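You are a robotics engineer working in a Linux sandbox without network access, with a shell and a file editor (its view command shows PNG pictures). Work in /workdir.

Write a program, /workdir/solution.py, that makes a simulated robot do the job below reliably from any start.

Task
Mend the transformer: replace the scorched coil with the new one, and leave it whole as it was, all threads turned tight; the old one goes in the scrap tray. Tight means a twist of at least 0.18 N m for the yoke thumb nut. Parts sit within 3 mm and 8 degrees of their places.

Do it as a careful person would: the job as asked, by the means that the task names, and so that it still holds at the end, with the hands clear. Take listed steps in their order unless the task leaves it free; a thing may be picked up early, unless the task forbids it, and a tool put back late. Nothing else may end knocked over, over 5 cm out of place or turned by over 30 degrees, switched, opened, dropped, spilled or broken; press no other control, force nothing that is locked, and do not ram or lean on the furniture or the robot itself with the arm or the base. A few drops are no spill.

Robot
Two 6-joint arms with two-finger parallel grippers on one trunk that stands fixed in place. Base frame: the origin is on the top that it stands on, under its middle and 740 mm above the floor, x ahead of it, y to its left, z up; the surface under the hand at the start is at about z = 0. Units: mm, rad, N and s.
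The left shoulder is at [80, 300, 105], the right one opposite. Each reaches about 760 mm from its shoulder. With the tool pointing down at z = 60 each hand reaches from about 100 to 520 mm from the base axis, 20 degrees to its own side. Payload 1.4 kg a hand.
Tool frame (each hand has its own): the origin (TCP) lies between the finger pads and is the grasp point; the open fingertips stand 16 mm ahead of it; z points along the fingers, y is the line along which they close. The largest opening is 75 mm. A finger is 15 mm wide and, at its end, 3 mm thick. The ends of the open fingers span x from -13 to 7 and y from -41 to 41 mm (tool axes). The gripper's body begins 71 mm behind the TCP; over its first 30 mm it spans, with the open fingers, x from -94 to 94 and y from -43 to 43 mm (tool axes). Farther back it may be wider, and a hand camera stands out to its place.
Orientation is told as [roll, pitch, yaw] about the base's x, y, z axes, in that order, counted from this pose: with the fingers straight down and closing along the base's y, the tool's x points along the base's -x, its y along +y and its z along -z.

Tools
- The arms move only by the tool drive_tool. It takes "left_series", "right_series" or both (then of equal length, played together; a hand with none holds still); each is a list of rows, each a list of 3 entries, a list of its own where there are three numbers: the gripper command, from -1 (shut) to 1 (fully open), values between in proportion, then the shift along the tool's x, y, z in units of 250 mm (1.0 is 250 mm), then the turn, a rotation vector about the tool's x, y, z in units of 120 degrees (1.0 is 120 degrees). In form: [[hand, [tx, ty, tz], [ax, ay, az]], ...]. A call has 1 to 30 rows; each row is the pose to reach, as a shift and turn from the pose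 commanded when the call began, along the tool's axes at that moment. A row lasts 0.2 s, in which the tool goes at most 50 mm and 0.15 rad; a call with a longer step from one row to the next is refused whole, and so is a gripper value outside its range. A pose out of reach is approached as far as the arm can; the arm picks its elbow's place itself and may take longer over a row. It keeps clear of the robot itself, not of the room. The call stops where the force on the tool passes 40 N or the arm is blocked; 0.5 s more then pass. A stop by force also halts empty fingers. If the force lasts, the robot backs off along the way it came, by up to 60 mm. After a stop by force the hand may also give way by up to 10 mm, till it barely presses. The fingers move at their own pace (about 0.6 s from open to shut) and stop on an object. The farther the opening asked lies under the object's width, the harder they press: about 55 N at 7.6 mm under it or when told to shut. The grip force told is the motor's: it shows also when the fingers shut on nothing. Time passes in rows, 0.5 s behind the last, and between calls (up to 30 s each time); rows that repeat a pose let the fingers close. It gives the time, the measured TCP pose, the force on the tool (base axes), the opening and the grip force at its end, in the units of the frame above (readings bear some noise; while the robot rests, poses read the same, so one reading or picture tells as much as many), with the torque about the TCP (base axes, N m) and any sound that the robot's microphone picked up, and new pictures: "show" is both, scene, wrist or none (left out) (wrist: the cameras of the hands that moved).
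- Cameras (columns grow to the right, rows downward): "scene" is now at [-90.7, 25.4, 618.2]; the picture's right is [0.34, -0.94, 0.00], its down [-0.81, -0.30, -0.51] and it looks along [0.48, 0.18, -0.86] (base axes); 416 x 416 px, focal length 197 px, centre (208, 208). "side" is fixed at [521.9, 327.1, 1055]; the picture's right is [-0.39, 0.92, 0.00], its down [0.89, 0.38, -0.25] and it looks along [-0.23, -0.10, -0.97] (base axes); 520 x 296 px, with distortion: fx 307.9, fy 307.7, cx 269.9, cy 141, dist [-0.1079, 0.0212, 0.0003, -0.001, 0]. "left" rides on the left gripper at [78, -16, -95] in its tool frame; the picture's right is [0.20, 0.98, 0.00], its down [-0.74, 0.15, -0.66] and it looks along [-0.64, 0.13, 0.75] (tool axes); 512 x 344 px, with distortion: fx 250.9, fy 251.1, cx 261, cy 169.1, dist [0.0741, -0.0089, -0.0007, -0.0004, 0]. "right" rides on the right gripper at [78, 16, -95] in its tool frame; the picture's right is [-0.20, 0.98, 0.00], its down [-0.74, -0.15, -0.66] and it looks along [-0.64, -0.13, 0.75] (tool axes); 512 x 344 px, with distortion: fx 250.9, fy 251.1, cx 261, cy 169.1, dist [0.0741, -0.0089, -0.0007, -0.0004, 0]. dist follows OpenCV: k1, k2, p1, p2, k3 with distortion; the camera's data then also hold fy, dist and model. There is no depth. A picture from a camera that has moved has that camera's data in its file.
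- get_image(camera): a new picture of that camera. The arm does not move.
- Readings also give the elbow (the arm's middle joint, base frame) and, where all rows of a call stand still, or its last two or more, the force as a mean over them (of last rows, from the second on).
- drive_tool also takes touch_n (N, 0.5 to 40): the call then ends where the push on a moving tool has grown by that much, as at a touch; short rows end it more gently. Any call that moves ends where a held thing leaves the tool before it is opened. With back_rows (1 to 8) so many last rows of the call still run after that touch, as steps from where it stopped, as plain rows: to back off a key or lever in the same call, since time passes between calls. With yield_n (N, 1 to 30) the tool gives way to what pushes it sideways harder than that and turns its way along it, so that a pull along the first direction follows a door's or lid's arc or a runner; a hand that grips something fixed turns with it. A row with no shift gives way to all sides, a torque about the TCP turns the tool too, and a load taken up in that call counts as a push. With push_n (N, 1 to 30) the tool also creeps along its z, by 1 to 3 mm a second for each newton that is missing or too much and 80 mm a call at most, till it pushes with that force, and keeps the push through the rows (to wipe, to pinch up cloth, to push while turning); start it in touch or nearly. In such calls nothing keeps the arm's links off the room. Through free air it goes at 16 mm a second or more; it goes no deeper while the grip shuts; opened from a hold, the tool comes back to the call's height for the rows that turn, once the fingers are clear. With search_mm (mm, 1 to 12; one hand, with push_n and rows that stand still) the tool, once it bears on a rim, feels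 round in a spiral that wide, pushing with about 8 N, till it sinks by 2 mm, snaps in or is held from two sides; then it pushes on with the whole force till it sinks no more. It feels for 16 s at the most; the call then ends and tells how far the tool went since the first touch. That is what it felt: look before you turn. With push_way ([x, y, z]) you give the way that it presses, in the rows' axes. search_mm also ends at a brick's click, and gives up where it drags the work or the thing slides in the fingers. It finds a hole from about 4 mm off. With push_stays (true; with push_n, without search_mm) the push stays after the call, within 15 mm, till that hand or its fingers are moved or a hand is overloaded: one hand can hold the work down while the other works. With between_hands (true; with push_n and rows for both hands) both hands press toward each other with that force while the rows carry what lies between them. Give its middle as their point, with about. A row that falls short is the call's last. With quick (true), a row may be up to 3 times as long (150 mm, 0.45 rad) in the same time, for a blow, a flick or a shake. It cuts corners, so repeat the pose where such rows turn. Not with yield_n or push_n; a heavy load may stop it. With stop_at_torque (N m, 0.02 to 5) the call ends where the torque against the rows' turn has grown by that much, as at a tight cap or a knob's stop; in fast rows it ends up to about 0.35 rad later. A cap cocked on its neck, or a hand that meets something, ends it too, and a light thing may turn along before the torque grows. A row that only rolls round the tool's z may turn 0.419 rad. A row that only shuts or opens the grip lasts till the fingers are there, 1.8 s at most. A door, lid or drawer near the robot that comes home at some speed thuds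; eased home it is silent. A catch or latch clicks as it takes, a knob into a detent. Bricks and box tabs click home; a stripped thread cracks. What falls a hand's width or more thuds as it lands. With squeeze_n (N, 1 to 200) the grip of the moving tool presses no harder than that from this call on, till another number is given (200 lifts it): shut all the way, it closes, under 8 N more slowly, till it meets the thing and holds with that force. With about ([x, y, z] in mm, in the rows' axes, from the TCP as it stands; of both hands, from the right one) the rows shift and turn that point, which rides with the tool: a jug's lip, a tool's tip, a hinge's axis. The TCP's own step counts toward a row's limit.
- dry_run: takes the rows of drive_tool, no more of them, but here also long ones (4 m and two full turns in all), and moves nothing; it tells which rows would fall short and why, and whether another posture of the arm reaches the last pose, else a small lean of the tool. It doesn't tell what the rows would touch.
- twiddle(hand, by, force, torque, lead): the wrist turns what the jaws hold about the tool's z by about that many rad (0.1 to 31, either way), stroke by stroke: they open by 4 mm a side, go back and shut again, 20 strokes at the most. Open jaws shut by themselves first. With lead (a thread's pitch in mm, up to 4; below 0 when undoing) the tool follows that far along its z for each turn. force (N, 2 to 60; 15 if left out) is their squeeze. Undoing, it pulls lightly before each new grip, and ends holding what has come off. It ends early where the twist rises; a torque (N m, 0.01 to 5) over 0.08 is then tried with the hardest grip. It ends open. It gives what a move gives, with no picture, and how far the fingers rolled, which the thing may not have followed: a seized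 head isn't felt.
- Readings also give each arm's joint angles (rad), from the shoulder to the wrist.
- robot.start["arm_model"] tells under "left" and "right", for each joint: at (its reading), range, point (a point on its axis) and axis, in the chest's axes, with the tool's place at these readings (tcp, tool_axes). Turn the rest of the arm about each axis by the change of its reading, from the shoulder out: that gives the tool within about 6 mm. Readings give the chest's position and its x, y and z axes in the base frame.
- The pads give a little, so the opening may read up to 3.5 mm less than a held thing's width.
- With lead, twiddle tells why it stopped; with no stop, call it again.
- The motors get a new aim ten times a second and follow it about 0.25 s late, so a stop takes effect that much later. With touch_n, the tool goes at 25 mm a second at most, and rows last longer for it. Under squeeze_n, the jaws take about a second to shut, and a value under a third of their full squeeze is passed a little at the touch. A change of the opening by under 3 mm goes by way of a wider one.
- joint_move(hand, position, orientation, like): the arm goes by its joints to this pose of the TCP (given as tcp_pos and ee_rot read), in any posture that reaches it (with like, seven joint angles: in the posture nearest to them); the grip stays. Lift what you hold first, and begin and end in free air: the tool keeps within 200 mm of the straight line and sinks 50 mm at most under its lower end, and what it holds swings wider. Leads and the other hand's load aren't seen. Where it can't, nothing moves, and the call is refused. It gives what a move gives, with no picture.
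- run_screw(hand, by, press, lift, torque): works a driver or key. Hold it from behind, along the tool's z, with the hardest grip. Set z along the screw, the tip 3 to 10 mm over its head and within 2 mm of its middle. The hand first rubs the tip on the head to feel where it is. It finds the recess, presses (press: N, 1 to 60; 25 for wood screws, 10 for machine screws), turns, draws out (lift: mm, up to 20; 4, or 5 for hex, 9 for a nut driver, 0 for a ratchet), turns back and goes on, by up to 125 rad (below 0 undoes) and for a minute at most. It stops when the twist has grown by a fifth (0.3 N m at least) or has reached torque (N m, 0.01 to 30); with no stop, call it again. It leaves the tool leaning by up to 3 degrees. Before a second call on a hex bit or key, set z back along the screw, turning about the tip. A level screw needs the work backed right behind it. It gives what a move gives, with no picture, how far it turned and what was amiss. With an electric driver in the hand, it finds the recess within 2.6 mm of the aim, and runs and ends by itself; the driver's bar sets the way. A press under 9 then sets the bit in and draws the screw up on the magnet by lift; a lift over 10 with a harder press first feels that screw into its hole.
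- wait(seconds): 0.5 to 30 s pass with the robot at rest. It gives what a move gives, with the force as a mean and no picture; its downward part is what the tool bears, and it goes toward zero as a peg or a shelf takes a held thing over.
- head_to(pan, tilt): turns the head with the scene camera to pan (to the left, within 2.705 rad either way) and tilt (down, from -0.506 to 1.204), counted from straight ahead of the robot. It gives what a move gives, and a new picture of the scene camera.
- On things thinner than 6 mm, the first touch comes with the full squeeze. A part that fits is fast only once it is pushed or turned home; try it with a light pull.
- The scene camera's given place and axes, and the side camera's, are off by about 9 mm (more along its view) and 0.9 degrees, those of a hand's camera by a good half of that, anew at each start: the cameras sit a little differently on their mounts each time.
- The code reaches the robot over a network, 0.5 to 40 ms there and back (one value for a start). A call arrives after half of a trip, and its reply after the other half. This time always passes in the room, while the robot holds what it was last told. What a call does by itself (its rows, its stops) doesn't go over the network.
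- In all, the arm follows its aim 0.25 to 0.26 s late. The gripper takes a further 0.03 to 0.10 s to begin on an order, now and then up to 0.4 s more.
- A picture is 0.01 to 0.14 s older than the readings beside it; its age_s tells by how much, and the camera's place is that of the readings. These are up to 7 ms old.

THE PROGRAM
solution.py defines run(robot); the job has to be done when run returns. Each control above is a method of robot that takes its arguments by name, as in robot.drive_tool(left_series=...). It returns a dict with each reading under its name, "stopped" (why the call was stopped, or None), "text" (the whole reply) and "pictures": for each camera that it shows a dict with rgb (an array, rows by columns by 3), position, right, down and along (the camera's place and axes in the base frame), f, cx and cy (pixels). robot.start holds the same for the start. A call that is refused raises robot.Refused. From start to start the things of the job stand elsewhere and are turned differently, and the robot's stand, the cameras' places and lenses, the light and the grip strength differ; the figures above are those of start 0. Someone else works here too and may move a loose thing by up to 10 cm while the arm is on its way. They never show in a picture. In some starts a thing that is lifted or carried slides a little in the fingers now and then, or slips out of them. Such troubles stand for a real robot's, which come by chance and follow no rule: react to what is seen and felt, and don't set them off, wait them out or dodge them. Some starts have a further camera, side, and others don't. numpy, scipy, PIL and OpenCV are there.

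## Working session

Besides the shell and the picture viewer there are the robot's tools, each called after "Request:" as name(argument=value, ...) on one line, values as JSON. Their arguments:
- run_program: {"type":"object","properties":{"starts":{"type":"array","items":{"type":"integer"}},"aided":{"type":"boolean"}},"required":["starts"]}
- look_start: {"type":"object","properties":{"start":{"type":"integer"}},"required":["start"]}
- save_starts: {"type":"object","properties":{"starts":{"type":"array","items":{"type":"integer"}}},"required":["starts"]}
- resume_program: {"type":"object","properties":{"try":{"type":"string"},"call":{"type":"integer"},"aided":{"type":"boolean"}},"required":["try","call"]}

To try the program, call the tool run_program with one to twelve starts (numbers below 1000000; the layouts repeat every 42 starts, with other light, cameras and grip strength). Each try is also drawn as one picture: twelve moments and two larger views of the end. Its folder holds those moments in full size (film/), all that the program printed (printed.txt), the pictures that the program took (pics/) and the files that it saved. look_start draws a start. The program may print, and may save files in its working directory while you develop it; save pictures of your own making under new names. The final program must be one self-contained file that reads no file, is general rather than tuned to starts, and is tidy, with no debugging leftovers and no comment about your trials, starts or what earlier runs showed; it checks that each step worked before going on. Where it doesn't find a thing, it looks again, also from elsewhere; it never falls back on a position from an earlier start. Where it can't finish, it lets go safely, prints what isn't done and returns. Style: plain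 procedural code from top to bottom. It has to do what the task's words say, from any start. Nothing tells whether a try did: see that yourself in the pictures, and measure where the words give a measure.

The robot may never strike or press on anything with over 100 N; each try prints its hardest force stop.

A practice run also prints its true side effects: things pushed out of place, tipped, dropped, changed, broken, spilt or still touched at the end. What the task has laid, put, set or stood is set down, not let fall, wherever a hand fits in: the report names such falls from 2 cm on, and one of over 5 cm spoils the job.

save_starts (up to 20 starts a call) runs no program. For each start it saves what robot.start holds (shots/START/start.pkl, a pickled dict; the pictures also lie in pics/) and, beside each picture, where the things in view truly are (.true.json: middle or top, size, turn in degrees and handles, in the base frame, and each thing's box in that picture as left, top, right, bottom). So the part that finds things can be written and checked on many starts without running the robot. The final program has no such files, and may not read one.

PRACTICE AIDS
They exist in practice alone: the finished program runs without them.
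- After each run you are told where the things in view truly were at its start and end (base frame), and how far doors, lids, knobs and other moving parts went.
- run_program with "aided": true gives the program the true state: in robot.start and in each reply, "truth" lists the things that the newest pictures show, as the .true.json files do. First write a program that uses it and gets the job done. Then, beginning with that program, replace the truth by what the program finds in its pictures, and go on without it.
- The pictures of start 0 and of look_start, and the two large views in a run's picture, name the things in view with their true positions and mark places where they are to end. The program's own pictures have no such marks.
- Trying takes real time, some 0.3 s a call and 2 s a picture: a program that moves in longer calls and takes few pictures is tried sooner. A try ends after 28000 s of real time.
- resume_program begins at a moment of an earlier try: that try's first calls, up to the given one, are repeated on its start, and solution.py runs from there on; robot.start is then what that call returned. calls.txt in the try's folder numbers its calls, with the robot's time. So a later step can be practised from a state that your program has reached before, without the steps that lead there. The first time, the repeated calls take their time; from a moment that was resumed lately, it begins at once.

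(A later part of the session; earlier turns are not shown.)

```bash
cd /workdir && cat src/f_look.py src/g_plan.py
```

```text
# ---------------------------------------------------------------- finding things with a hand's camera

HAND_DOUBT = np.array([3, 3, 3, 0.012, 0.012, 0.012])  # how far a hand may be from where it is believed to be
PLANE = np.mgrid[-300:900:5, -900:900:5, 0:1].transpose(1, 2, 3, 0)[:, :, 0].astype(float)


def place_camera(arm, view):
    """Note where the camera was for this picture, by what is now known of the arm, and what it held before it."""
    view["hand"] = forward(arm, view["joints"] + arm["offset"])[0]
    view["camera"] = view["hand"] @ arm["mount"]
    view["fingers"] = [(fingers(round(view["gap"]), 1.5), inv(arm["mount"]))]
    return view


def look(arm):
    view = make_view(drive(arm, [arm["aim"]], show="wrist")["pictures"][arm["name"]])
    view.update(joints=arm["joints"], gap=arm["gap"])
    return place_camera(arm, view)


def in_the_way(view, others):
    back = inv(view["camera"])
    return view["fingers"] + [(body, back @ place) for body, place in others]


def locate(view, body, guess, own, hand, others):
    """Fit a shape near `guess`, given the likely errors of its own pose and of the hand's."""
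    spread = np.c_[np.diag(own), adjoint(inv(guess) @ view["hand"] @ pose((-20, 0, -50))) * hand]
    spread = np.linalg.cholesky(spread @ spread.T + 1e-10 * np.eye(6))
    guess, others = inv(view["camera"]) @ guess, in_the_way(view, others)
    seen, found, information = fine_fit(view, body, rough_fit(view, body, guess, others, spread), others, spread, guess)
    return view["camera"] @ seen, found, information


def upright(place):
    return flat(*place[:3, 3], yaw_of(place))


def patches(view, thing):
    """The places over the bench where the picture has most of a thing's paint."""
    ahead = carry(inv(view["camera"]), PLANE + UP * thing["mark"][2])
    pixels = project(view, ahead)
    shown = within(view, pixels) & (norm(ahead[..., :2], axis=-1) < 1.5 * ahead[..., 2])
    share = cv2.GaussianBlur(read(view["paint"][thing["paint"]], pixels) * shown, (0, 0), thing["spot"] / 5)
    peaks = (share == cv2.dilate(share, np.ones((7, 7)))) & (share > 0.04)
    return PLANE[peaks][np.argsort(-share[peaks])[:8]]


def spot(things, view, thing, doubt):
    """Search a whole picture for a thing that stands on the bench. Gives how sure that is, and the fit."""
    body, others = body_of(things, thing), surroundings(things, thing)
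    back, hiding = inv(view["camera"]), in_the_way(view, others)
    guesses = [flat(*patch, yaw) @ pose(np.multiply(thing["mark"], (-1, -1, 0)))
               for patch in patches(view, thing) for yaw in np.arange(0, 2 * np.pi / thing["turns"] - 0.01, np.pi / 9)]
    guesses.sort(key=lambda guess: -match(view, body, back @ guess, hiding))
    best = (0.0, None, None)
    for guess in guesses[:3] + [guess @ flat(0, 0, 0, np.pi) for guess in guesses[:1] if thing["turns"] == 1]:
        own = (thing["spot"] / 3 + 3, thing["spot"] / 3 + 3, 0, 0, 0, 0.15)
        place, found, information = locate(view, body, guess, own, HAND_DOUBT * doubt, others)
        sure = found * match(view, body, back @ place, hiding)
        log('   spot', thing['name'], show(place), round(found, 2), round(sure, 2))
        if sure > best[0] and lean_of(place) < 0.15:
            best = (sure, place, information)
    return best


def calibrate_camera(arm, views):
    """Find how the camera sits on its mount, from the outline of the open fingers."""
    guess, spread = inv(arm["mount"]), adjoint(arm["mount"]) * (3, 3, 6, 0.005, 0.005, 0.005)
    fits = []
    for view in views:
        body = fingers(round(view["gap"], 1))
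        fits.append(fine_fit(view, body, rough_fit(view, body, guess, [], spread), [], spread, guess))
    best = sorted(fits, key=lambda fit: -fit[1])[:3]
    log('fingers', np.array([f[1] for f in fits]), six(twist_of(best[0][0] @ arm['mount'])))
    if best[1][1] > 0.5:
        arm["mount"] = inv(guess @ twist(np.median([twist_of(inv(guess) @ fit[0]) for fit in best], axis=0)))


def learn_offsets(arm, view, place, information):
    """Refine the joints' reading errors from where the arm's landmark is seen: one step of a Kalman filter.
    Its state is those errors and the landmark's x, y and yaw. Gives the landmark's corrected place."""
    if arm["anchor"] is None:
        arm["anchor"] = flat(place[0, 3], place[1, 3], 0, yaw_of(place))
        arm["doubt"] = block_diag(arm["doubt"][:6, :6], np.diag(np.square([50, 50, 0.3])))
    anchor, tcp, from_hand = arm["anchor"], view["hand"][:3, 3], inv(view["hand"]) @ place
    error = anchor @ inv(place)
    miss = np.r_[carry(error, tcp) - tcp, turn_of(error[:3, :3])]
    slope = np.c_[forward(arm, view["joints"] + arm["offset"])[1], -np.eye(6)[:, :2],
                  -np.r_[np.cross(UP, tcp - anchor[:3, 3]), UP]]
    lever = adjoint(pose(-tcp) @ place)
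    noise = np.diag(np.square([0.8] * 3 + [0.006] * 3)) + 4 * lever @ inv(information + 1e-3 * np.eye(6)) @ lever.T
    doubt = arm["doubt"] + np.diag(np.square([0.0005] * 6 + [0.1, 0.1, 0.001]))
    weight = inv(slope @ doubt @ slope.T + noise)
    if miss @ weight @ miss > 60:
        arm["anchor"] = None
        return place
    step = doubt @ slope.T @ weight @ miss
    arm["doubt"] = doubt - doubt @ slope.T @ weight @ slope @ doubt
    arm["offset"] = arm["offset"] + step[:6]
    arm["anchor"] = flat(anchor[0, 3] + step[6], anchor[1, 3] + step[7], 0, yaw_of(anchor) + step[8])
    arm["pose"] = forward(arm, arm["joints"] + arm["offset"])[0]
    return place_camera(arm, view)["hand"] @ from_hand


def follow_load(things, arm, view, doubt):
    """Correct by a picture how the hand's load sits in the fingers."""
    load, others = arm["load"], in_the_way(view, surroundings(things))
    body, guess = load["thing"]["body"], inv(arm["mount"]) @ load["in_hand"]
    spread = adjoint(inv(load["in_hand"])) * (2 * doubt, 0.7, 2 * doubt, 0.015, 0.03 * doubt, 0.015)
    seen, found, _ = fine_fit(view, body, rough_fit(view, body, guess, others, spread), others, spread, guess)
    log('  load', round(found, 2), 'slid', six(twist_of(arm['mount'] @ seen @ load["grasp"])))
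    if found > 0.45:
        load["in_hand"] = arm["mount"] @ seen


def watch(things, arm, thing, doubt=1.0):
    """Take a picture, and correct by it the place of this thing and how the hand's load sits in the fingers."""
    view, load = look(arm), arm["load"]
    thing = things["transformer"] if mounted(thing) else thing
    body, others = body_of(things, thing), surroundings(things, thing)
    held = [(load["thing"]["body"], arm["pose"] @ load["in_hand"])] if load else []
    own = np.array([1, 1, 0, 0, 0, 0.5 / body["size"][0]]) * doubt ** 2
    place, found, information = locate(view, body, thing["place"], own, HAND_DOUBT * doubt, others + held)
    log('  watch', thing['name'], round(found, 2), round(match(view, body, inv(view['camera']) @ place, in_the_way(view, others + held)), 2), show(place), arm['offset'] * 1000)
    shown = [(body, place)]
    if found < 0.45:
        overlay(view, shown, 'lost')
        thing["missing"] = True
        raise Setback(f"the {thing['name']} isn't where it was")
    thing["place"] = place
    if load:
        follow_load(things, arm, view, doubt)
        shown.append((load['thing']['body'], arm["pose"] @ load["in_hand"]))
        log('     on thing', six(twist_of(inv(place) @ arm["pose"] @ load["in_hand"])))
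    overlay(view, shown, 'watch')
    if thing is arm["landmark"] and not (load and load["thing"]["name"] == "yoke"):
        place = learn_offsets(arm, view, place, information)
    thing["place"] = place if thing["name"] == "transformer" else upright(place)
    return view


def seen_on_seat(things, view, part):
    """Where a part on the transformer shows, counted from its seat; None if it isn't to be seen there."""
    seat = things["transformer"]["place"] @ part["seat"]
    place, found, _ = locate(view, part["body"], lifted(seat, part["rise"] or 0), (1, 1, 2.5, 0.02, 0.02, 0.02),
                             np.zeros(6), surroundings(things, part))
    log('  on seat', part['name'], round(found, 2), six(twist_of(inv(seat) @ place)))
    return inv(seat) @ place if found > 0.5 else None


def lookout(arm, way, yaw):
    """A pose close to the arm's base from which the camera overlooks the bench."""
    return aloft(arm, leaned(arm, pose(arm["base"] + heading(way) * 140) @ gripping(165, yaw), 0.15))


def withdraw(arm):
    travel(arm, lookout(arm, 0, 0))


def sweep(arm):
    """Draw the hand in, and take pictures of the bench all round the arm."""
    inward, grip = -np.sign(arm["base"][1]), arm["grip"]
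    if not arm["views"]:
        set_gap(arm, 10)
    travel(arm, lookout(arm, azimuth(arm, arm["pose"]), yaw_of(arm["pose"][:3, :3] @ DOWN_AXES)))
    arm["grip"], views = grip, []
    for way, yaw in ((0.3, -1.2), (0.3, -0.45), (0.3, 0.3), (0.9, 0.9), (1.3, 1.6)):
        travel(arm, lookout(arm, way * inward, yaw * inward))
        views.append(look(arm))
    if not arm["views"]:
        calibrate_camera(arm, views)
    arm["views"] += views
    return views


def pick_out(things, arm, thing, views):
    """Look for a thing in these pictures of the arm, and note its place. Tells whether it was found."""
    doubt = 2 if arm["landmark"] else 4
    sightings = [(*spot(things, place_camera(arm, view), thing, doubt), view) for view in views]
    sure, place, information, view = max(sightings, key=lambda sighting: sighting[0])
    log('pick out', thing['name'], arm['name'], np.array([s[0] for s in sightings]), place is not None and show(place))
    if place is not None: overlay(view, [(body_of(things, thing), place)], 'spot_' + thing['name'][:4].strip())
    if sure < 0.25:
        return False
    if arm["landmark"] is None or arm["landmark"] is thing:
        arm.update(landmark=thing, anchor=None)
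        place = learn_offsets(arm, view, place, information)
    thing.update(place=upright(place), missing=False)
    return True


def refresh(things, arm):
    for view in arm["views"]:
        place_camera(arm, view)
    update_map(arm, things)


def look_round(things, arm, thing):
    """Look for a thing from round about where it last was."""
    way = azimuth(arm, thing["place"])
    for back, yaw in ((30, 0), (130, 0), (60, 1.2), (60, -1.2)):
        reach = np.clip(radius(arm, thing["place"]) - back, 140, 330)
        travel(arm, aloft(arm, pose(arm["base"] + heading(way) * reach) @ gripping(165, way + yaw)))
        if pick_out(things, arm, thing, [look(arm)]):
            return True
    return False


def search(things, arms, thing):
    """Look for a thing all over the bench, with one arm after the other."""
    for arm in arms:
        found = pick_out(things, arm, thing, sweep(arm))
        refresh(things, arm)
        withdraw(arm)
        if found:
            return
    raise Setback(f"the {thing['name']} is nowhere to be seen")


def survey(things, arms):
    """Find the things, put the arm that is nearer to the transformer first, and learn its reading errors."""
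    core = things["transformer"]
    search(things, arms, core)
    arms.sort(key=lambda arm: radius(arm, core["place"]))
    arm = arms[0]
    if arm["landmark"] is None:
        search(things, [arm], core)
    for along, yaw in ((0, 0), (70, 1.2), (-70, -1.2)):
        over = core["place"] @ pose((along, 0, 0))
        yaw += azimuth(arm, over)
        travel(arm, aloft(arm, flat(*(over[:2, 3] - 25 * heading(yaw)[:2])) @ gripping(165, yaw)))
        if along == 0 and not pick_out(things, arm, core, [look(arm)]):
            raise Setback("the transformer isn't where it was")
        arm["views"].append(watch(things, arm, core, 2.5))
    for name in ("tray", "new coil"):
        if not pick_out(things, arm, things[name], arm["views"]):
            withdraw(arm)
            search(things, arms[::-1], things[name])
    refresh(things, arm)


# ---------------------------------------------------------------- choosing grips and places

def awkwardness(arm, hand, rise):
    """How crowded and how far out of reach a pose of the hand is, together with the one `rise` above it."""
    return sum(crowding(arm, hand_points(arm, place)) + 100 * max(0, 0.045 - posture(arm, place)[1])
               for place in (hand, lifted(hand, rise)))


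def turnings(place, count):
    return [place @ flat(0, 0, 0, 2 * np.pi * k / count) for k in range(count)]


def goals(things, arm, part, where):
    """The poses in which a part may end on the transformer or in the tray."""
    if where == "transformer":
        return turnings(things[where]["place"] @ lifted(part["seat"], part.get("thread", 0)), part["turns"])
    tray = things[where]["place"]
    return turnings(pose(UP * TRAY_FLOOR - heading(azimuth(arm, tray)) * 10) @ tray, 12)


def best_goal(things, arm, part, where, grasp):
    """The handiest of those poses with this grasp, and its cost. All else being equal, the part isn't turned."""
    rise = part["entry"] + 6 if where == "transformer" else 10
    return min(((awkwardness(arm, goal @ grasp, rise) + 0.3 * (k > 0), goal)
                for k, goal in enumerate(goals(things, arm, part, where))), key=lambda choice: choice[0])


def plan_grasp(things, arm, part, where):
    """The tool's pose on a part that suits both its present place and the one it is to go to."""
    place, choices = place_of(things, part), []
    for tilt in np.arange(0, 0.85 if where == "bench" and not mounted(part) else 0.45, 0.1):
        later = 0 if where == "bench" else best_goal(things, arm, part, where, gripping(part["grip"], 0, tilt))[0]
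        for grasp in [turned @ gripping(part["grip"], 0, tilt) for turned in turnings(np.eye(4), part["turns"])]:
            askew = abs(wrap(yaw_of((place @ grasp)[:3, :3] @ DOWN_AXES) - azimuth(arm, place)))
            now = awkwardness(arm, place @ grasp, part["entry"] + 6 if mounted(part) else 25)
            choices.append((now + later + 4 * tilt + 0.15 * askew, grasp))
    cost, grasp = min(choices, key=lambda choice: choice[0])
    log('grasp', part['name'], where, round(cost, 2), 'yaw', round(yaw_of(grasp[:3, :3] @ DOWN_AXES), 2), 'tilt', round(np.arccos(-grasp[2, 2]), 2))
    return grasp


def free_place(things, arm, user):
    """A free place on the bench for the arm's load, from which the arm `user` can take it again."""
    part, grasp = arm["load"]["thing"], arm["load"]["grasp"]
    half_x, half_y = part["body"]["size"][:2] + 12
    foot = np.array([(x, y, 0) for x in np.linspace(-half_x, half_x, 2 + int(half_x / 15)) for y in (-half_y, half_y)])
    choices = []
    for reach in range(170, 400, 20):
        for way in np.arange(-1.7, 1.7, 0.08):
            middle = pose(user["base"] + heading(way) * reach)
            later = crowding(user, hand_points(user, middle @ gripping(part["grip"], way))) if user is not arm else 0
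            for askew in (-1.2, -0.6, 0, 0.6, 1.2):
                place = middle @ flat(0, 0, 0, azimuth(arm, middle) + askew - yaw_of(grasp[:3, :3] @ DOWN_AXES))
                cost = (crowding(arm, hand_points(arm, place @ grasp)) + 2 * crowding(user, carry(place, foot)) + later
                        + 0.15 * abs(askew) + apart(place, things["transformer"]["place"]) / 1500
                        + max(0, radius(arm, place) - 300) / 200 + max(0, reach - 300) / 200)
                choices.append((cost, place))
    choices.sort(key=lambda choice: choice[0])
    for cost, place in choices[:400]:
        if in_reach(arm, place @ grasp, lifted(place @ grasp, 25)) and not behind_trunk(user, place):
            log('free place', part['name'], round(cost, 2), show(place))
            return place
    raise Setback(f"there is no free place for the {part['name']}")


def behind_trunk(arm, place):
    """Whether the arm would come close to the robot's trunk in reaching for this place."""
    return min(norm(point) for point in np.linspace(arm["base"][:2], place[:2, 3], 30)) < 105


def plan_strokes(things, arm, nut):
    """The least tilt of the hand that gives long strokes on a nut, and the yaws between which they run."""
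    place = things["transformer"]["place"] @ lifted(nut["seat"], THREAD + nut["entry"] + 3)
    best = (0.0, 0.0, 0.0)
    for tilt in np.arange(0, 0.56, 0.08):
        low = None
        for yaw in azimuth(arm, place) - yaw_of(place) + np.linspace(-1.85, 1.85, 21):
            if in_reach(arm, place @ gripping(nut["grip"], yaw, tilt)):
                low = yaw if low is None else low
                best = max(best, (tilt, low, yaw), key=lambda strokes: round(strokes[2] - strokes[1], 2))
            else:
                low = None
        if best[2] - best[1] > 2.5:
            break
    log('strokes', best, 'radius', radius(arm, place))
    if best[2] - best[1] < 0.7:
        raise Setback(f"the {nut['name']} is out of reach")
    return best
```

```bash
cd /workdir && cat src/h_work.py dev/wrap.py dev/x10.py
```

```text
# ---------------------------------------------------------------- taking and putting

TIGHT = 0.35  # the twist to which a nut is turned, N m as read, the wrist's friction included


def approach(things, arm, part, grasp):
    """Bring the open fingers round a part, looking at it on the way."""
    planned = place_of(things, part)
    arm["grip"] = min(1, (part["width"] + 22) / 37.5 - 1)
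    travel(arm, aloft(arm, planned @ grasp))
    for height, doubt in ((part["body"]["size"][2] + 24 - part["grip"], 2.5), (0, 1), (0, 1)):
        watch(things, arm, part, doubt)
        if apart(place_of(things, part), planned) > 40:
            raise Setback(f"the {part['name']} has been moved")
        move(arm, lifted(place_of(things, part) @ grasp, height))


def check_grip(arm, part):
    if abs(arm["gap"] + 1 - part["width"]) > 4:
        raise Setback(f"the fingers have missed the {part['name']}")


def stroke(things, arm, nut, yaws, rises, tilt, gap, spin=0.37, **options):
    """Set the fingers to `gap`, then turn the hand about a nut's stud."""
    seat = things["transformer"]["place"] @ nut["seat"]
    count = int(np.ceil(abs(yaws[1] - yaws[0]) / spin))
    postures = [posture(arm, eased(arm, seat @ gripping(nut["grip"] + rise, yaw, tilt)))[0]
                for yaw, rise in np.linspace(*zip(yaws, rises), count + 1)[1:]]
    drive(arm, [arm["aim"]] + lead(arm, postures), gap, quick=True, **options)
    if arm["stopped"] and "stop_at_torque" not in options:
        raise Setback(f"the {nut['name']} doesn't turn: {arm['stopped']}")
    if gap == 0:
        check_grip(arm, nut)


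def comes_free(things, arm, nut, grasp):
    """Pull lightly at the nut in the fingers, and tell whether it comes along."""
    hand, height = place_of(things, nut) @ grasp, arm["pose"][2, 3]
    move(arm, lifted(hand, 8), 4, free=False)
    log('  pull', round(arm["pose"][2, 3] - height, 1))
    if arm["pose"][2, 3] - height > 4:
        return True
    move(arm, hand, 4, free=False)
    return False


def unscrew(things, arm, nut):
    """Turn a nut off its thread. Gives the grasp in which the fingers then hold it."""
    tilt, low, high = plan_strokes(things, arm, nut)
    approach(things, arm, nut, gripping(nut["grip"], low, tilt))
    gain, grasp = (high - low) / (2 * np.pi) * PITCH, gripping(nut["grip"], high, tilt)
    for count in range(int(2 * THREAD / gain)):
        rises = (nut["rise"], min(nut["rise"] + gain, THREAD))
        stroke(things, arm, nut, (low, high), rises, tilt, 0)
        nut["rise"] = rises[1]
        if nut["rise"] == THREAD and comes_free(things, arm, nut, grasp):
            return grasp
        if count % 4 == 0:
            watch(things, arm, nut)
        stroke(things, arm, nut, (high, low), (nut["rise"],) * 2, tilt, 42)
    raise Setback(f"the {nut['name']} doesn't come off")


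def pick_up(things, arm, part, where):
    """Take a part from the bench or off the transformer, in a grasp that suits `where` it is to go."""
    if mounted(part) and "thread" in part:
        grasp = unscrew(things, arm, part)
    else:
        grasp = plan_grasp(things, arm, part, where)
        approach(things, arm, part, grasp)
        set_gap(arm, 0)
        check_grip(arm, part)
    hand, rise = place_of(things, part) @ grasp, part["entry"] + 12 if mounted(part) else 25
    arm["load"] = {"thing": part, "grasp": grasp, "in_hand": inv(grasp), "sag": arm["sag"]}
    part.update(place=None, rise=None)
    move(arm, lifted(hand, rise), 5, free=False)
    update_map(arm, things)


def let_go(arm):
    """Open the fingers round a load that stands on something, and rise clear of it."""
    load, arm["load"] = arm["load"], None
    arm["sag"] = load["sag"]
    relax(arm)
    set_gap(arm, load["thing"]["width"] + 18)
    move(arm, lifted(arm["pose"], load["thing"]["body"]["size"][2] + 26 - load["thing"]["grip"]), free=False)


def set_down(things, arm, where, user):
    """Set the load down in the tray, or on a free place of the bench."""
    load = arm["load"]
    part = load["thing"]
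    if where == "tray":
        grasp, tray = load["grasp"], things["tray"]
        travel(arm, aloft(arm, best_goal(things, arm, part, where, grasp)[1] @ grasp))
        watch(things, arm, tray, 2.5)
        place = best_goal(things, arm, part, where, grasp)[1]
    else:
        place = free_place(things, arm, user)
        travel(arm, aloft(arm, place @ load["grasp"]))
        follow_load(things, arm, look(arm), 2.5)
    hand = eased(arm, place @ inv(load["in_hand"]))
    hand = lifted(hand, place[2, 3] - load_points(arm, hand)[:, 2].min())
    travel(arm, lifted(hand, 50))
    move(arm, lifted(hand, 12))
    touch_down(arm, hand)
    log('set down', part['name'], show(arm["pose"] @ load["in_hand"]), round(arm["pose"][2, 3] - hand[2, 3], 1))
    part["place"] = upright(arm["pose"] @ load["in_hand"])
    let_go(arm)


def fit_on(things, arm):
    """Put the load on its leg or its studs."""
    load, core = arm["load"], things["transformer"]
    part, entry = load["thing"], load["thing"]["entry"]
    seat = inv(core["place"]) @ best_goal(things, arm, part, "transformer", load["grasp"])[1]
    ends = np.outer((-1, 1), part["body"]["size"] * (1, 0, 0))

    def hand(height):
        return core["place"] @ lifted(seat, height) @ inv(load["in_hand"])

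    def seen_height():
        watch(things, arm, core)
        return carry(inv(core["place"] @ seat) @ arm["pose"] @ load["in_hand"], ends)[:, 2].max()

    travel(arm, aloft(arm, hand(0)))
    watch(things, arm, core, 2.5)
    for _ in range(4):
        for height in (entry + 9, entry + 5):
            move(arm, hand(height))
            watch(things, arm, core)
        move(arm, hand(entry + 4), free=False)
        move(arm, hand(entry - 8), 2.5, free=False)
        if seen_height() > entry - 2.5:
            log('SEARCH')
            drive(arm, [arm["aim"]] * 3, push_n=6, search_mm=4)
            if seen_height() > entry - 2.5:
                continue
        touch_down(arm, hand(0))
        if seen_height() < 2.5:
            part["rise"] = part.get("thread", 0.0)
            let_go(arm)
            return
    raise Setback(f"the {part['name']} doesn't go on")


def tighten(things, arm, nut):
    """Turn a nut down its stud and tight."""
    tilt, low, high = plan_strokes(things, arm, nut)
    approach(things, arm, nut, gripping(nut["grip"], high, tilt))
    gain = (high - low) / (2 * np.pi) * PITCH
    for count in range(int(2 * THREAD / gain)):
        press = 3 if nut["rise"] > THREAD - PITCH else 0
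        rises = (nut["rise"] - press, max(0, nut["rise"] - gain) - press)
        spin = 0.37 if nut["rise"] - gain > PITCH else 0.135
        stroke(things, arm, nut, (high, low), rises, tilt, 0, spin, stop_at_torque=0.25)
        seated, yaw = arm["stopped"], low
        if seated:
            yaw += wrap(yaw_of((inv(place_of(things, nut)) @ arm["pose"])[:3, :3] @ DOWN_AXES) - (low + high) / 2)
            yaw += (high - low) / 2
            relax(arm)
        nut["rise"] = max(0, nut["rise"] - gain * (high - yaw) / (high - low))
        if count % 4 == 0 or seated:
            seen_on_seat(things, watch(things, arm, nut), nut)
        stroke(things, arm, nut, (yaw - 0.01, high), (nut["rise"],) * 2, tilt, 42)
        if seated and turn_tight(things, arm, nut, high, tilt):
            nut["rise"] = 0.0
            relax(arm)
            set_gap(arm, 45)
            move(arm, lifted(arm["pose"], 22), free=False)
            return
    raise Setback(f"the {nut['name']} doesn't get tight")


def turn_tight(things, arm, nut, yaw, tilt):
    """Turn a seated nut on in small steps till the twist is reached. Tells whether it was."""
    watch(things, arm, nut)
    move(arm, place_of(things, nut) @ gripping(nut["grip"], yaw, tilt))
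    set_gap(arm, 0)
    check_grip(arm, nut)
    twists = [0.0]
    for step in range(16):
        stroke(things, arm, nut, (yaw, yaw - 0.035 * (step + 1)), (nut["rise"],) * 2, tilt, None, 1.0)
        twists.append(arm["torque"][2])
        if np.mean(twists[-2:]) > TIGHT:
            log('TIGHT', np.array(twists))
            return True
    log('NOT TIGHT', np.array(twists))
    stroke(things, arm, nut, (yaw - 0.56, yaw), (nut["rise"],) * 2, tilt, 42)
    return False


# ---------------------------------------------------------------- the job

def find_again(things, arms, thing):
    """Find a thing that isn't where it was, if that is so."""
    if not thing["missing"]:
        return
    arm = min(arms, key=lambda arm: radius(arm, thing["place"]) - 200 * (arm is arms[0]))
    if not look_round(things, arm, thing):
        withdraw(arm)
        search(things, arms, thing)


def bring(things, arms, name, where):
    """Bring a part to the bench, the tray or the transformer. The other arm fetches what lies on its side."""
    arm, part = arms[0], things[name]
    if arms[1]["load"]:
        set_down(things, arms[1], "bench", arm)
    if not arm["load"]:
        find_again(things, arms, part)
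        if not mounted(part) and (radius(arm, part["place"]) > 420 or behind_trunk(arm, part["place"])):
            fetch(things, arms, part)
        pick_up(things, arm, part, where)
    if where == "transformer":
        fit_on(things, arm)
    else:
        find_again(things, arms, things["tray"] if where == "tray" else things["transformer"])
        set_down(things, arm, where, arm)
    update_map(arm, things)


def fetch(things, arms, part):
    """Move a part that is awkward for the working arm to a handy place, with the arm that is nearer to it."""
    arm = min(arms, key=lambda arm: radius(arm, part["place"]))
    if arm is not arms[0]:
        withdraw(arms[0])
        if arm["landmark"] is not part:
            search(things, [arm], part)
    refresh(things, arm)
    pick_up(things, arm, part, "bench")
    set_down(things, arm, "bench", arms[0])
    if arm is not arms[0]:
        withdraw(arm)
    update_map(arms[0], things)


def screw_down(things, arms, name):
    tighten(things, arms[0], things[name])


def back_off(arms):
    """After a setback: empty fingers open, and a hand that is low rises."""
    for arm in arms:
        if arm["views"]:
            relax(arm)
            if not arm["load"]:
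                set_gap(arm, arm["gap"] + 18)
            if arm["pose"][2, 3] < SAFE_HEIGHT + 10:
                move(arm, lifted(arm["pose"], min(60, SAFE_HEIGHT + 15 - arm["pose"][2, 3])), free=False)


def persist(things, arms, step, *what):
    """Do a step, trying it again after a setback."""
    for attempt in range(6):
        try:
            if attempt:
                back_off(arms)
                find_again(things, arms, things["transformer"])
            log('STEP', step.__name__, what)
            return step(things, arms, *what)
        except Setback as setback:
            print(f"Setback: {setback}.")
            log('SETBACK', setback)
    raise Setback("it went wrong six times")


STEPS = [(survey,), (bring, "first nut", "bench"), (bring, "second nut", "bench"), (bring, "yoke", "bench"),
         (bring, "old coil", "tray"), (bring, "new coil", "transformer"), (bring, "yoke", "transformer"),
         (bring, "first nut", "transformer"), (screw_down, "first nut"),
         (bring, "second nut", "transformer"), (screw_down, "second nut")]


# ---- dev only
import pickle, time, traceback
np.set_printoptions(precision=2, suppress=True, linewidth=220)
LOGF = open('log.txt', 'w'); LOG = []; NCALL = [0]; LAST = [None]; START = [None]
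def log(*a): print(*a, file=LOGF, flush=True)
class Spy:
    def __init__(s, robot): s.r = robot; s.start = robot.start; s.Refused = robot.Refused; LAST[0] = START[0] = robot.start
    def __getattr__(s, name):
        def call(**kw):
            try: r = getattr(s.r, name)(**kw)
            except s.Refused as e:
                log('REFUSED', name, e); raise
            NCALL[0] += 1; LAST[0] = r
            h = kw.get('hand') or kw.get('camera') or ('left' if 'left_series' in kw else 'right')
            if h not in ('left', 'right'): h = 'left'
            opts = {k: v for k, v in kw.items() if not k.endswith('series')}
            n = len(kw.get(h + '_series', []))
            extra = [l for l in r['text'].split('\n') if l and not l.startswith(('left_', 'right_', 'chest', 'head', 'clock', 'left joints', 'right joints', 'stops so'))]
            if name != 'get_image':
                log('#%d' % NCALL[0], name, h, n, opts, 't', r.get('clock'), 'p', r.get(h + '_tcp_pos'), r.get(h + '_ee_rot'), 'F', r.get(h + '_contact_force'), 'T', r.get(h + '_torque'), 'gap', r.get(h + '_finger_gap'), r.get(h + '_grasp_force'), extra)
            else: log('#%d' % NCALL[0], 'image', kw['camera'], 't', r.get('clock'))
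            LOG.append(dict(n=NCALL[0], name=name, kw=kw, r=r))
            return r
        return call
def truth(name, r=None):
    return [t for t in (r or LAST[0]).get('truth', []) if t['name'] == name and 'centre' in t]
def true_flat(name, r=None, k=0):
    t = truth(name, r)[k]
    return flat(*t['centre'][:2], t['foot_top_z'][0], np.radians(t['yaw']))
def show(m): return '(%.1f %.1f %.1f | yaw %.1f lean %.1f)' % (*m[:3, 3], np.degrees(yaw_of(m)), np.degrees(lean_of(m)))
def six(v): return '[%.1f %.1f %.1f | %.1f %.1f %.1f]' % (*v[:3], *np.degrees(v[3:]))
def overlay(view, items, name, k=2):
    im = cv2.resize((255 * (view['rgb'][:, :, ::-1] / 255.) ** 0.7).astype(np.uint8), None, fx=k, fy=k, interpolation=cv2.INTER_CUBIC)
    back = inv(view['camera'])
    for (body, place), col in zip(items, [(0, 255, 255), (255, 0, 255), (255, 255, 0), (0, 255, 0)]):
        others = view.get('fingers', []) + [(b, back @ p) for b, p in items if b is not body]
        uv = (project(view, carry(back @ place, outline(view, body, back @ place, others)[0])) + .5) * k - .5
        for u in uv: cv2.circle(im, (int(round(u[0] * 4)), int(round(u[1] * 4))), 3, col, -1, cv2.LINE_AA, 2)
    cv2.imwrite('o_%03d_%s.jpg' % (NCALL[0], name), im)
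def draw_map(arm, things, marks=()):
    im = np.hstack([cv2.resize(np.uint8(255 - 255 * arm['crowding'][k][::-1, ::-1]), None, fx=3, fy=3, interpolation=cv2.INTER_NEAREST) for k in (0, 3, 7)])
    cv2.imwrite('map_%s_%03d.png' % (arm['name'], NCALL[0]), im)
def strip(o):
    if isinstance(o, dict): return {k: (None if k in ('robot', 'solids') else strip(v)) for k, v in o.items()}
    if isinstance(o, (list, tuple)): return type(o)(strip(v) for v in o)
    return o
def checkpoint(*objs):
    pickle.dump(strip(objs), open('cp_%d.pkl' % NCALL[0], 'wb')); log('CHECKPOINT', NCALL[0])
def restore(robot, run, n):
    objs = pickle.load(open('/workdir/runs/%s/cp_%d.pkl' % (run, n), 'rb')); NCALL[0] = n
    def put(o):
        if isinstance(o, dict):
            if 'robot' in o: o['robot'] = robot
            for k, v in o.items():
                if k != 'robot': put(v)
        if isinstance(o, (list, tuple)):
            for v in o: put(v)
    put(objs); return objs
def run(robot):
    try: main(Spy(robot))
    except Exception: log(traceback.format_exc()); print(traceback.format_exc()[-900:])
    pickle.dump(LOG, open('log.pkl', 'wb'))
def save(things, arms, k):
    keep = [(a.pop('robot'), [v.pop('paint') for v in a['views']]) for a in arms]
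    sol = {n: t.pop('solids') for n, t in things.items() if 'solids' in t}
    for a in arms:
        for v in a['views']: v['rgb'] = v['rgb'].astype(np.uint8)
    pickle.dump((things, arms, k), open('cp_%d.pkl' % NCALL[0], 'wb')); log('CHECKPOINT', NCALL[0], 'next step', k)
    for a, (r, ps) in zip(arms, keep):
        a['robot'] = r
        for v, p in zip(a['views'], ps): v['paint'] = p; v['rgb'] = v['rgb'].astype(np.float32)
    for n in sol: things[n]['solids'] = sol[n]
def resume(robot, run, n):
    things, arms, k = pickle.load(open('/workdir/runs/%s/cp_%d.pkl' % (run, n), 'rb')); NCALL[0] = n
    fresh = make_things()
    for name, t in things.items(): t.update({key: v for key, v in fresh[name].items() if key not in ('place', 'rise', 'missing')})
    for a in arms:
        a['robot'] = robot
        for v in a['views']:
            w = make_view(dict(rgb=v['rgb'], position=(0, 0, 0), right=(1, 0, 0), down=(0, 1, 0), along=(0, 0, 1), f=1, cx=0, cy=0)); v['paint'], v['rgb'] = w['paint'], w['rgb']
    return things, arms, k
def main(robot):
    t0 = time.time()
    things = make_things(); arms = [make_arm(robot, n) for n in ('left', 'right')]
    go(things, arms, 0)
def go(things, arms, first):
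    t0 = time.time()
    for k, (step, *what) in list(enumerate(STEPS))[first:]:
        try: persist(things, arms, step, *what)
        except Setback as e:
            log('GAVE UP', e); print('gave up at', what); break
        if step is survey: draw_map(arms[0], things)
        save(things, arms, k + 1)
        log('real', round(time.time() - t0))
    else:
        withdraw(arms[0]); overlay(look(arms[0]), [], 'end')
```

Request:
run_program(starts=[0,3], aided=true)

```text
start 0: the program ran to its end; ended at 438 s after 214 calls; force stops 0; side effects: none; picture: runs/019_start0/film.png
truly, at the start (base frame, mm): transformer core middle [233.0, 127.0, 57.0], turned -173.0 degrees; red transformer coil middle [271.0, 132.0, 55.0], turned -173.0 degrees; new coil middle [160.0, -68.0, 22.0], turned 10.0 degrees; core yoke middle [233.0, 127.0, 91.0], turned -173.0 degrees; yoke thumb nut middle [320.0, 138.0, 111.0], turned -173.0 degrees; yoke thumb nut middle [145.0, 116.0, 111.0], turned -173.0 degrees; scorched coil middle [194.0, 122.0, 55.0], turned -173.0 degrees; scrap tray top [512.0, 339.0, 4.0], turned -98.0 degrees; scrap tray middle [512.0, 339.0, 20.0], turned -98.0 degrees; marker pen middle [156.0, -453.0, 9.0], turned -155.0 degrees; leaflet middle [515.0, -43.0, 133.0], turned -138.0 degrees
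truly, at the end (base frame, mm): transformer core middle [233.0, 127.0, 57.0], turned -173.0 degrees; red transformer coil middle [271.0, 132.0, 55.0], turned -173.0 degrees; new coil middle [205.0, 50.0, 28.0], turned -47.0 degrees; core yoke middle [292.0, 297.0, 12.0], turned 179.0 degrees; yoke thumb nut middle [320.0, 430.0, 8.0], turned -49.0 degrees; yoke thumb nut middle [262.0, 363.0, 8.0], turned -25.0 degrees; scorched coil middle [506.0, 335.0, 26.0], turned 172.0 degrees; scrap tray top [512.0, 339.0, 4.0], turned -98.0 degrees; marker pen middle [156.0, -453.0, 9.0], turned -155.0 degrees; leaflet middle [515.0, -43.0, 133.0], turned -138.0 degrees; scrap tray middle [512.0, 339.0, 20.0], turned -98.0 degrees
Setback: the old coil slipped out of the fingers.
Setback: the new coil slipped out of the fingers.
Setback: the new coil isn't where it was.
Setback: the new coil isn't where it was.
Setback: the new coil isn't where it was.
Setback: the new coil isn't where it was.
Setback: the new coil isn't where it was.
gave up at ['new coil', 'transformer']

start 3: the program ran to its end; ended at 929 s after 399 calls; force stops 1, the hardest at 41 N; side effects: tu core is still touched; picture: runs/019_start3/film.png
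truly, at the start (base frame, mm): transformer core middle [226.0, 134.0, 57.0], turned -124.0 degrees; red transformer coil middle [248.0, 167.0, 55.0], turned -124.0 degrees; new coil middle [205.0, -59.0, 22.0], turned 130.0 degrees; core yoke middle [226.0, 134.0, 91.0], turned -124.0 degrees; yoke thumb nut middle [275.0, 207.0, 111.0], turned -124.0 degrees; yoke thumb nut middle [177.0, 61.0, 111.0], turned -124.0 degrees; scorched coil middle [204.0, 102.0, 55.0], turned -124.0 degrees; scrap tray top [458.0, 215.0, 4.0], turned -138.0 degrees; scrap tray middle [458.0, 215.0, 20.0], turned -138.0 degrees; leaflet middle [465.0, -81.0, 133.0], turned -145.0 degrees
truly, at the end (base frame, mm): transformer core middle [226.0, 134.0, 57.0], turned -124.0 degrees; red transformer coil middle [248.0, 167.0, 55.0], turned -124.0 degrees; new coil middle [204.0, 102.0, 55.0], turned 146.0 degrees; core yoke middle [227.0, 135.0, 91.0], turned -124.0 degrees; yoke thumb nut middle [217.0, 365.0, 8.0], turned -12.0 degrees; yoke thumb nut middle [132.0, 43.0, 13.0], turned 147.0 degrees; scorched coil middle [450.0, 223.0, 26.0], turned 71.0 degrees; scrap tray top [458.0, 215.0, 4.0], turned -138.0 degrees; leaflet middle [465.0, -81.0, 133.0], turned -145.0 degrees; scrap tray middle [458.0, 215.0, 20.0], turned -138.0 degrees
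Setback: the new coil doesn't go on.
Setback: the left arm was stopped: stopped in row 23 (left hand): the force on the tool passed its limit at 41 N (the readings are from after the stop); the commanded pose is now the measured one.
Setback: the first nut doesn't go on.
Setback: the fingers have missed the first nut.
Setback: the fingers have missed the first nut.
Setback: the fingers have missed the first nut.
Setback: the fingers have missed the first nut.
Setback: the fingers have missed the first nut.
Setback: the fingers have missed the first nut.
gave up at ['first nut']
```

```bash
cd /workdir && grep -v "^#\|   spot" runs/019_start0/log.txt | cut -c1-200
```

```text
STEP survey ()
fingers [1.   1.   0.95 0.97 0.91] [-4.6 -0.8 3.2 | -0.0 -0.1 0.1]
pick out transformer left [0.12 0.05 0.62 0.61 0.62] (232.6 131.6 -4.2 | yaw -175.0 lean 1.9)
pick out transformer left [0.7] (229.9 121.2 2.4 | yaw -174.5 lean 1.0)
  watch transformer 0.92 0.75 (232.4 122.2 1.0 | yaw -173.8 lean 0.5) [  0.01   7.68  -3.32   0.7  -21.08  20.84]
  watch transformer 0.94 0.8 (234.3 120.5 0.4 | yaw -173.7 lean 0.6) [  0.04   9.91  -3.87   0.27 -18.56  24.56]
  watch transformer 0.87 0.74 (234.1 123.7 -0.5 | yaw -172.6 lean 0.4) [ -0.    11.78  -4.76   2.21 -17.72  37.82]
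pick out tray left [0.84 0.85 0.   0.8  0.   0.73 0.   0.11] (522.1 345.5 -8.8 | yaw 82.5 lean 1.4)
pick out new coil left [0.   0.   0.08 0.12 0.74 0.76 0.   0.11] (160.9 -71.9 -0.1 | yaw 10.1 lean 0.4)
CHECKPOINT 20 next step 1
real 86
STEP bring ('first nut', 'bench')
strokes (np.float64(0.0), np.float64(0.013231906348099676), np.float64(3.7132319063481)) radius 206.38648582169876
  watch transformer 0.91 0.0 (233.1 123.7 2.1 | yaw -172.4 lean 0.4) [  0.3    8.    -1.76   3.45 -15.58  48.31]
  watch transformer 0.91 0.0 (233.6 124.7 1.4 | yaw -172.3 lean 0.4) [  0.27   6.29   1.15   3.61 -15.75  46.87]
  watch transformer 0.93 0.0 (233.0 124.6 1.3 | yaw -172.1 lean 0.3) [  0.23   8.21   0.43   3.3  -15.82  47.41]
  watch transformer 0.91 0.75 (233.2 125.5 -0.4 | yaw -172.1 lean 0.1) [  0.22   8.14   1.56   3.04 -15.86  47.3 ]
  watch transformer 0.91 0.75 (233.5 125.7 -0.2 | yaw -172.1 lean 0.2) [  0.28   7.97   1.38   3.43 -16.39  46.49]
  watch transformer 0.94 0.76 (232.8 125.4 -0.1 | yaw -172.3 lean 0.0) [  0.37   7.58   1.49   3.8  -17.02  45.5 ]
  pull 7.6
free place first nut 0.19 (260.6 362.1 0.0 | yaw 164.4 lean 0.0)
  load 0.88 slid [-0.6 0.3 -1.2 | -0.1 -0.2 0.0]
set down first nut (259.9 362.3 -3.5 | yaw 164.5 lean 0.1) -3.5
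CHECKPOINT 62 next step 2
real 311
STEP bring ('second nut', 'bench')
strokes (np.float64(0.0), np.float64(0.5975752789507722), np.float64(4.297575278950772)) radius 306.7092805258397
  watch transformer 0.94 0.77 (230.6 124.8 -0.9 | yaw -172.6 lean 0.7) [  0.39   7.41   1.57   3.82 -17.18  45.38]
  watch transformer 0.92 0.8 (230.4 124.7 -0.6 | yaw -172.6 lean 0.7) [  0.     5.86   2.29   3.22 -16.69  43.75]
  watch transformer 0.92 0.73 (230.9 124.6 -0.4 | yaw -172.6 lean 0.6) [ -0.35   4.97   2.57   2.42 -16.3   42.68]
  watch transformer 0.87 0.74 (231.7 125.9 -1.9 | yaw -172.5 lean 1.0) [ -0.68   4.47   2.76   1.66 -16.15  41.85]
  watch transformer 0.9 0.73 (231.9 126.6 -2.3 | yaw -172.7 lean 0.9) [ -1.08   2.96   2.35   1.83 -17.37  39.52]
  watch transformer 0.9 0.75 (232.2 125.8 -1.6 | yaw -172.6 lean 0.7) [ -1.24   1.42   2.28   2.07 -18.62  38.36]
  pull 6.5
free place second nut 0.4 (319.9 428.7 0.0 | yaw 140.1 lean 0.0)
  load 0.89 slid [-0.7 0.2 2.1 | -0.1 -0.7 -0.0]
set down second nut (319.1 428.8 -1.9 | yaw 140.3 lean 0.2) -1.9
CHECKPOINT 104 next step 3
real 522
STEP bring ('yoke', 'bench')
grasp yoke bench 8.09 yaw 3.14 tilt 0.0
  watch transformer 0.9 0.76 (231.7 123.8 0.5 | yaw -172.9 lean 0.2) [ -1.26   0.6    2.22   2.36 -19.48  37.5 ]
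  watch transformer 0.88 0.72 (232.3 124.0 0.4 | yaw -172.6 lean 0.3) [ -1.28   0.8    2.29   2.42 -19.17  37.77]
  watch transformer 0.85 0.75 (232.3 124.3 0.0 | yaw -172.6 lean 0.1) [ -1.1    1.03   2.49   2.47 -18.87  37.91]
free place yoke 1.44 (290.0 295.4 0.0 | yaw 178.9 lean 0.0)
  load 0.93 slid [1.2 0.2 0.5 | -0.1 -0.1 0.2]
set down yoke (291.0 294.8 -0.3 | yaw 179.0 lean 0.1) -0.3
CHECKPOINT 121 next step 4
real 576
STEP bring ('old coil', 'tray')
grasp old coil tray 20.4 yaw 3.14 tilt 0.3
  watch transformer 0.96 0.78 (233.5 122.4 1.2 | yaw -172.7 lean 0.7) [ -0.96   0.96   2.63   2.46 -18.78  37.82]
  watch transformer 0.88 0.69 (233.1 122.9 1.2 | yaw -172.5 lean 0.8) [ -0.9    1.37   3.25   3.26 -19.14  37.42]
  watch transformer 0.81 0.74 (231.5 122.7 1.3 | yaw -172.7 lean 0.8) [ -0.67   1.96   3.87   3.84 -19.24  36.82]
SETBACK the old coil slipped out of the fingers
STEP bring ('old coil', 'tray')
pick out old coil left [0.55] (186.5 33.8 -0.7 | yaw 89.8 lean 0.3)
grasp old coil tray 13.45 yaw 3.14 tilt 0.0
  watch old coil 0.82 0.82 (186.2 32.0 3.0 | yaw 89.8 lean 0.4) [ -0.82   2.14   4.85   4.27 -19.06  36.28]
  watch old coil 0.74 0.81 (185.3 31.6 3.2 | yaw 89.7 lean 0.2) [ -0.82   2.14   4.85   4.27 -19.06  36.28]
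  watch old coil 0.72 0.74 (185.7 31.6 3.4 | yaw 89.9 lean 0.2) [ -0.82   2.14   4.85   4.27 -19.06  36.28]
  watch tray 0.85 0.93 (510.8 334.7 -4.0 | yaw 81.8 lean 0.6) [ -0.82   2.14   4.85   4.27 -19.06  36.28]
  load 0.67 slid [0.9 0.2 4.7 | 0.1 -2.9 -0.0]
     on thing [14.0 -0.3 135.0 | 3.8 -13.0 -148.5]
set down old coil (504.0 333.5 3.8 | yaw 81.7 lean 0.5) 3.8
CHECKPOINT 154 next step 5
real 702
STEP bring ('new coil', 'transformer')
grasp new coil transformer 13.09 yaw -1.57 tilt 0.0
  watch new coil 0.76 0.91 (157.1 -71.7 5.4 | yaw 9.9 lean 0.6) [ -0.82   2.14   4.85   4.27 -19.06  36.28]
  watch new coil 0.78 0.89 (154.8 -72.0 6.2 | yaw 9.6 lean 0.3) [ -0.82   2.14   4.85   4.27 -19.06  36.28]
  watch new coil 0.77 0.87 (154.4 -72.2 6.0 | yaw 9.7 lean 0.5) [ -0.82   2.14   4.85   4.27 -19.06  36.28]
SETBACK the new coil slipped out of the fingers
STEP bring ('new coil', 'transformer')
pick out new coil left [0.46] (208.0 41.4 0.6 | yaw 44.7 lean 0.4)
grasp new coil transformer 16.54 yaw -1.57 tilt 0.0
  watch new coil 0.52 0.84 (203.6 44.5 5.1 | yaw 40.1 lean 0.5) [ -0.82   2.14   4.85   4.27 -19.06  36.28]
  watch new coil 0.41 0.77 (200.2 46.4 7.9 | yaw 39.8 lean 0.3) [ -0.82   2.14   4.85   4.27 -19.06  36.28]
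SETBACK the new coil isn't where it was
STEP bring ('new coil', 'transformer')
pick out new coil left [0.46] (204.8 44.0 2.3 | yaw 38.5 lean 0.4)
grasp new coil transformer 16.6 yaw -1.57 tilt 0.0
  watch new coil 0.57 0.84 (204.0 45.3 6.2 | yaw 41.0 lean 0.3) [ -0.82   2.14   4.85   4.27 -19.06  36.28]
  watch new coil 0.45 0.77 (200.1 46.8 8.1 | yaw 40.3 lean 0.4) [ -0.82   2.14   4.85   4.27 -19.06  36.28]
  watch new coil 0.38 0.73 (199.3 46.7 8.4 | yaw 39.4 lean 0.1) [ -0.82   2.14   4.85   4.27 -19.06  36.28]
SETBACK the new coil isn't where it was
STEP bring ('new coil', 'transformer')
pick out new coil left [0.49] (204.7 44.4 2.8 | yaw 38.2 lean 0.2)
grasp new coil transformer 16.6 yaw -1.57 tilt 0.0
  watch new coil 0.52 0.79 (200.3 48.3 11.3 | yaw 41.3 lean 1.6) [ -0.82   2.14   4.85   4.27 -19.06  36.28]
  watch new coil 0.5 0.76 (199.8 47.8 10.6 | yaw 40.4 lean 0.1) [ -0.82   2.14   4.85   4.27 -19.06  36.28]
  watch new coil 0.41 0.73 (199.3 47.0 9.0 | yaw 39.7 lean 0.0) [ -0.82   2.14   4.85   4.27 -19.06  36.28]
SETBACK the new coil isn't where it was
STEP bring ('new coil', 'transformer')
pick out new coil left [0.45] (205.6 43.8 1.4 | yaw 39.3 lean 0.5)
grasp new coil transformer 16.56 yaw -1.57 tilt 0.0
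  watch new coil 0.5 0.8 (200.9 48.2 9.1 | yaw 41.9 lean 1.4) [ -0.82   2.14   4.85   4.27 -19.06  36.28]
  watch new coil 0.5 0.76 (200.1 47.8 10.5 | yaw 40.6 lean 0.1) [ -0.82   2.14   4.85   4.27 -19.06  36.28]
  watch new coil 0.39 0.72 (199.6 47.5 9.1 | yaw 39.9 lean 0.0) [ -0.82   2.14   4.85   4.27 -19.06  36.28]
SETBACK the new coil isn't where it was
STEP bring ('new coil', 'transformer')
pick out new coil left [0.47] (205.0 43.6 1.9 | yaw 37.9 lean 0.1)
grasp new coil transformer 16.35 yaw -1.57 tilt 0.0
  watch new coil 0.55 0.85 (204.5 45.1 5.5 | yaw 40.7 lean 0.5) [ -0.82   2.14   4.85   4.27 -19.06  36.28]
  watch new coil 0.45 0.78 (201.8 46.6 7.5 | yaw 40.3 lean 0.2) [ -0.82   2.14   4.85   4.27 -19.06  36.28]
SETBACK the new coil isn't where it was
GAVE UP it went wrong six times
```

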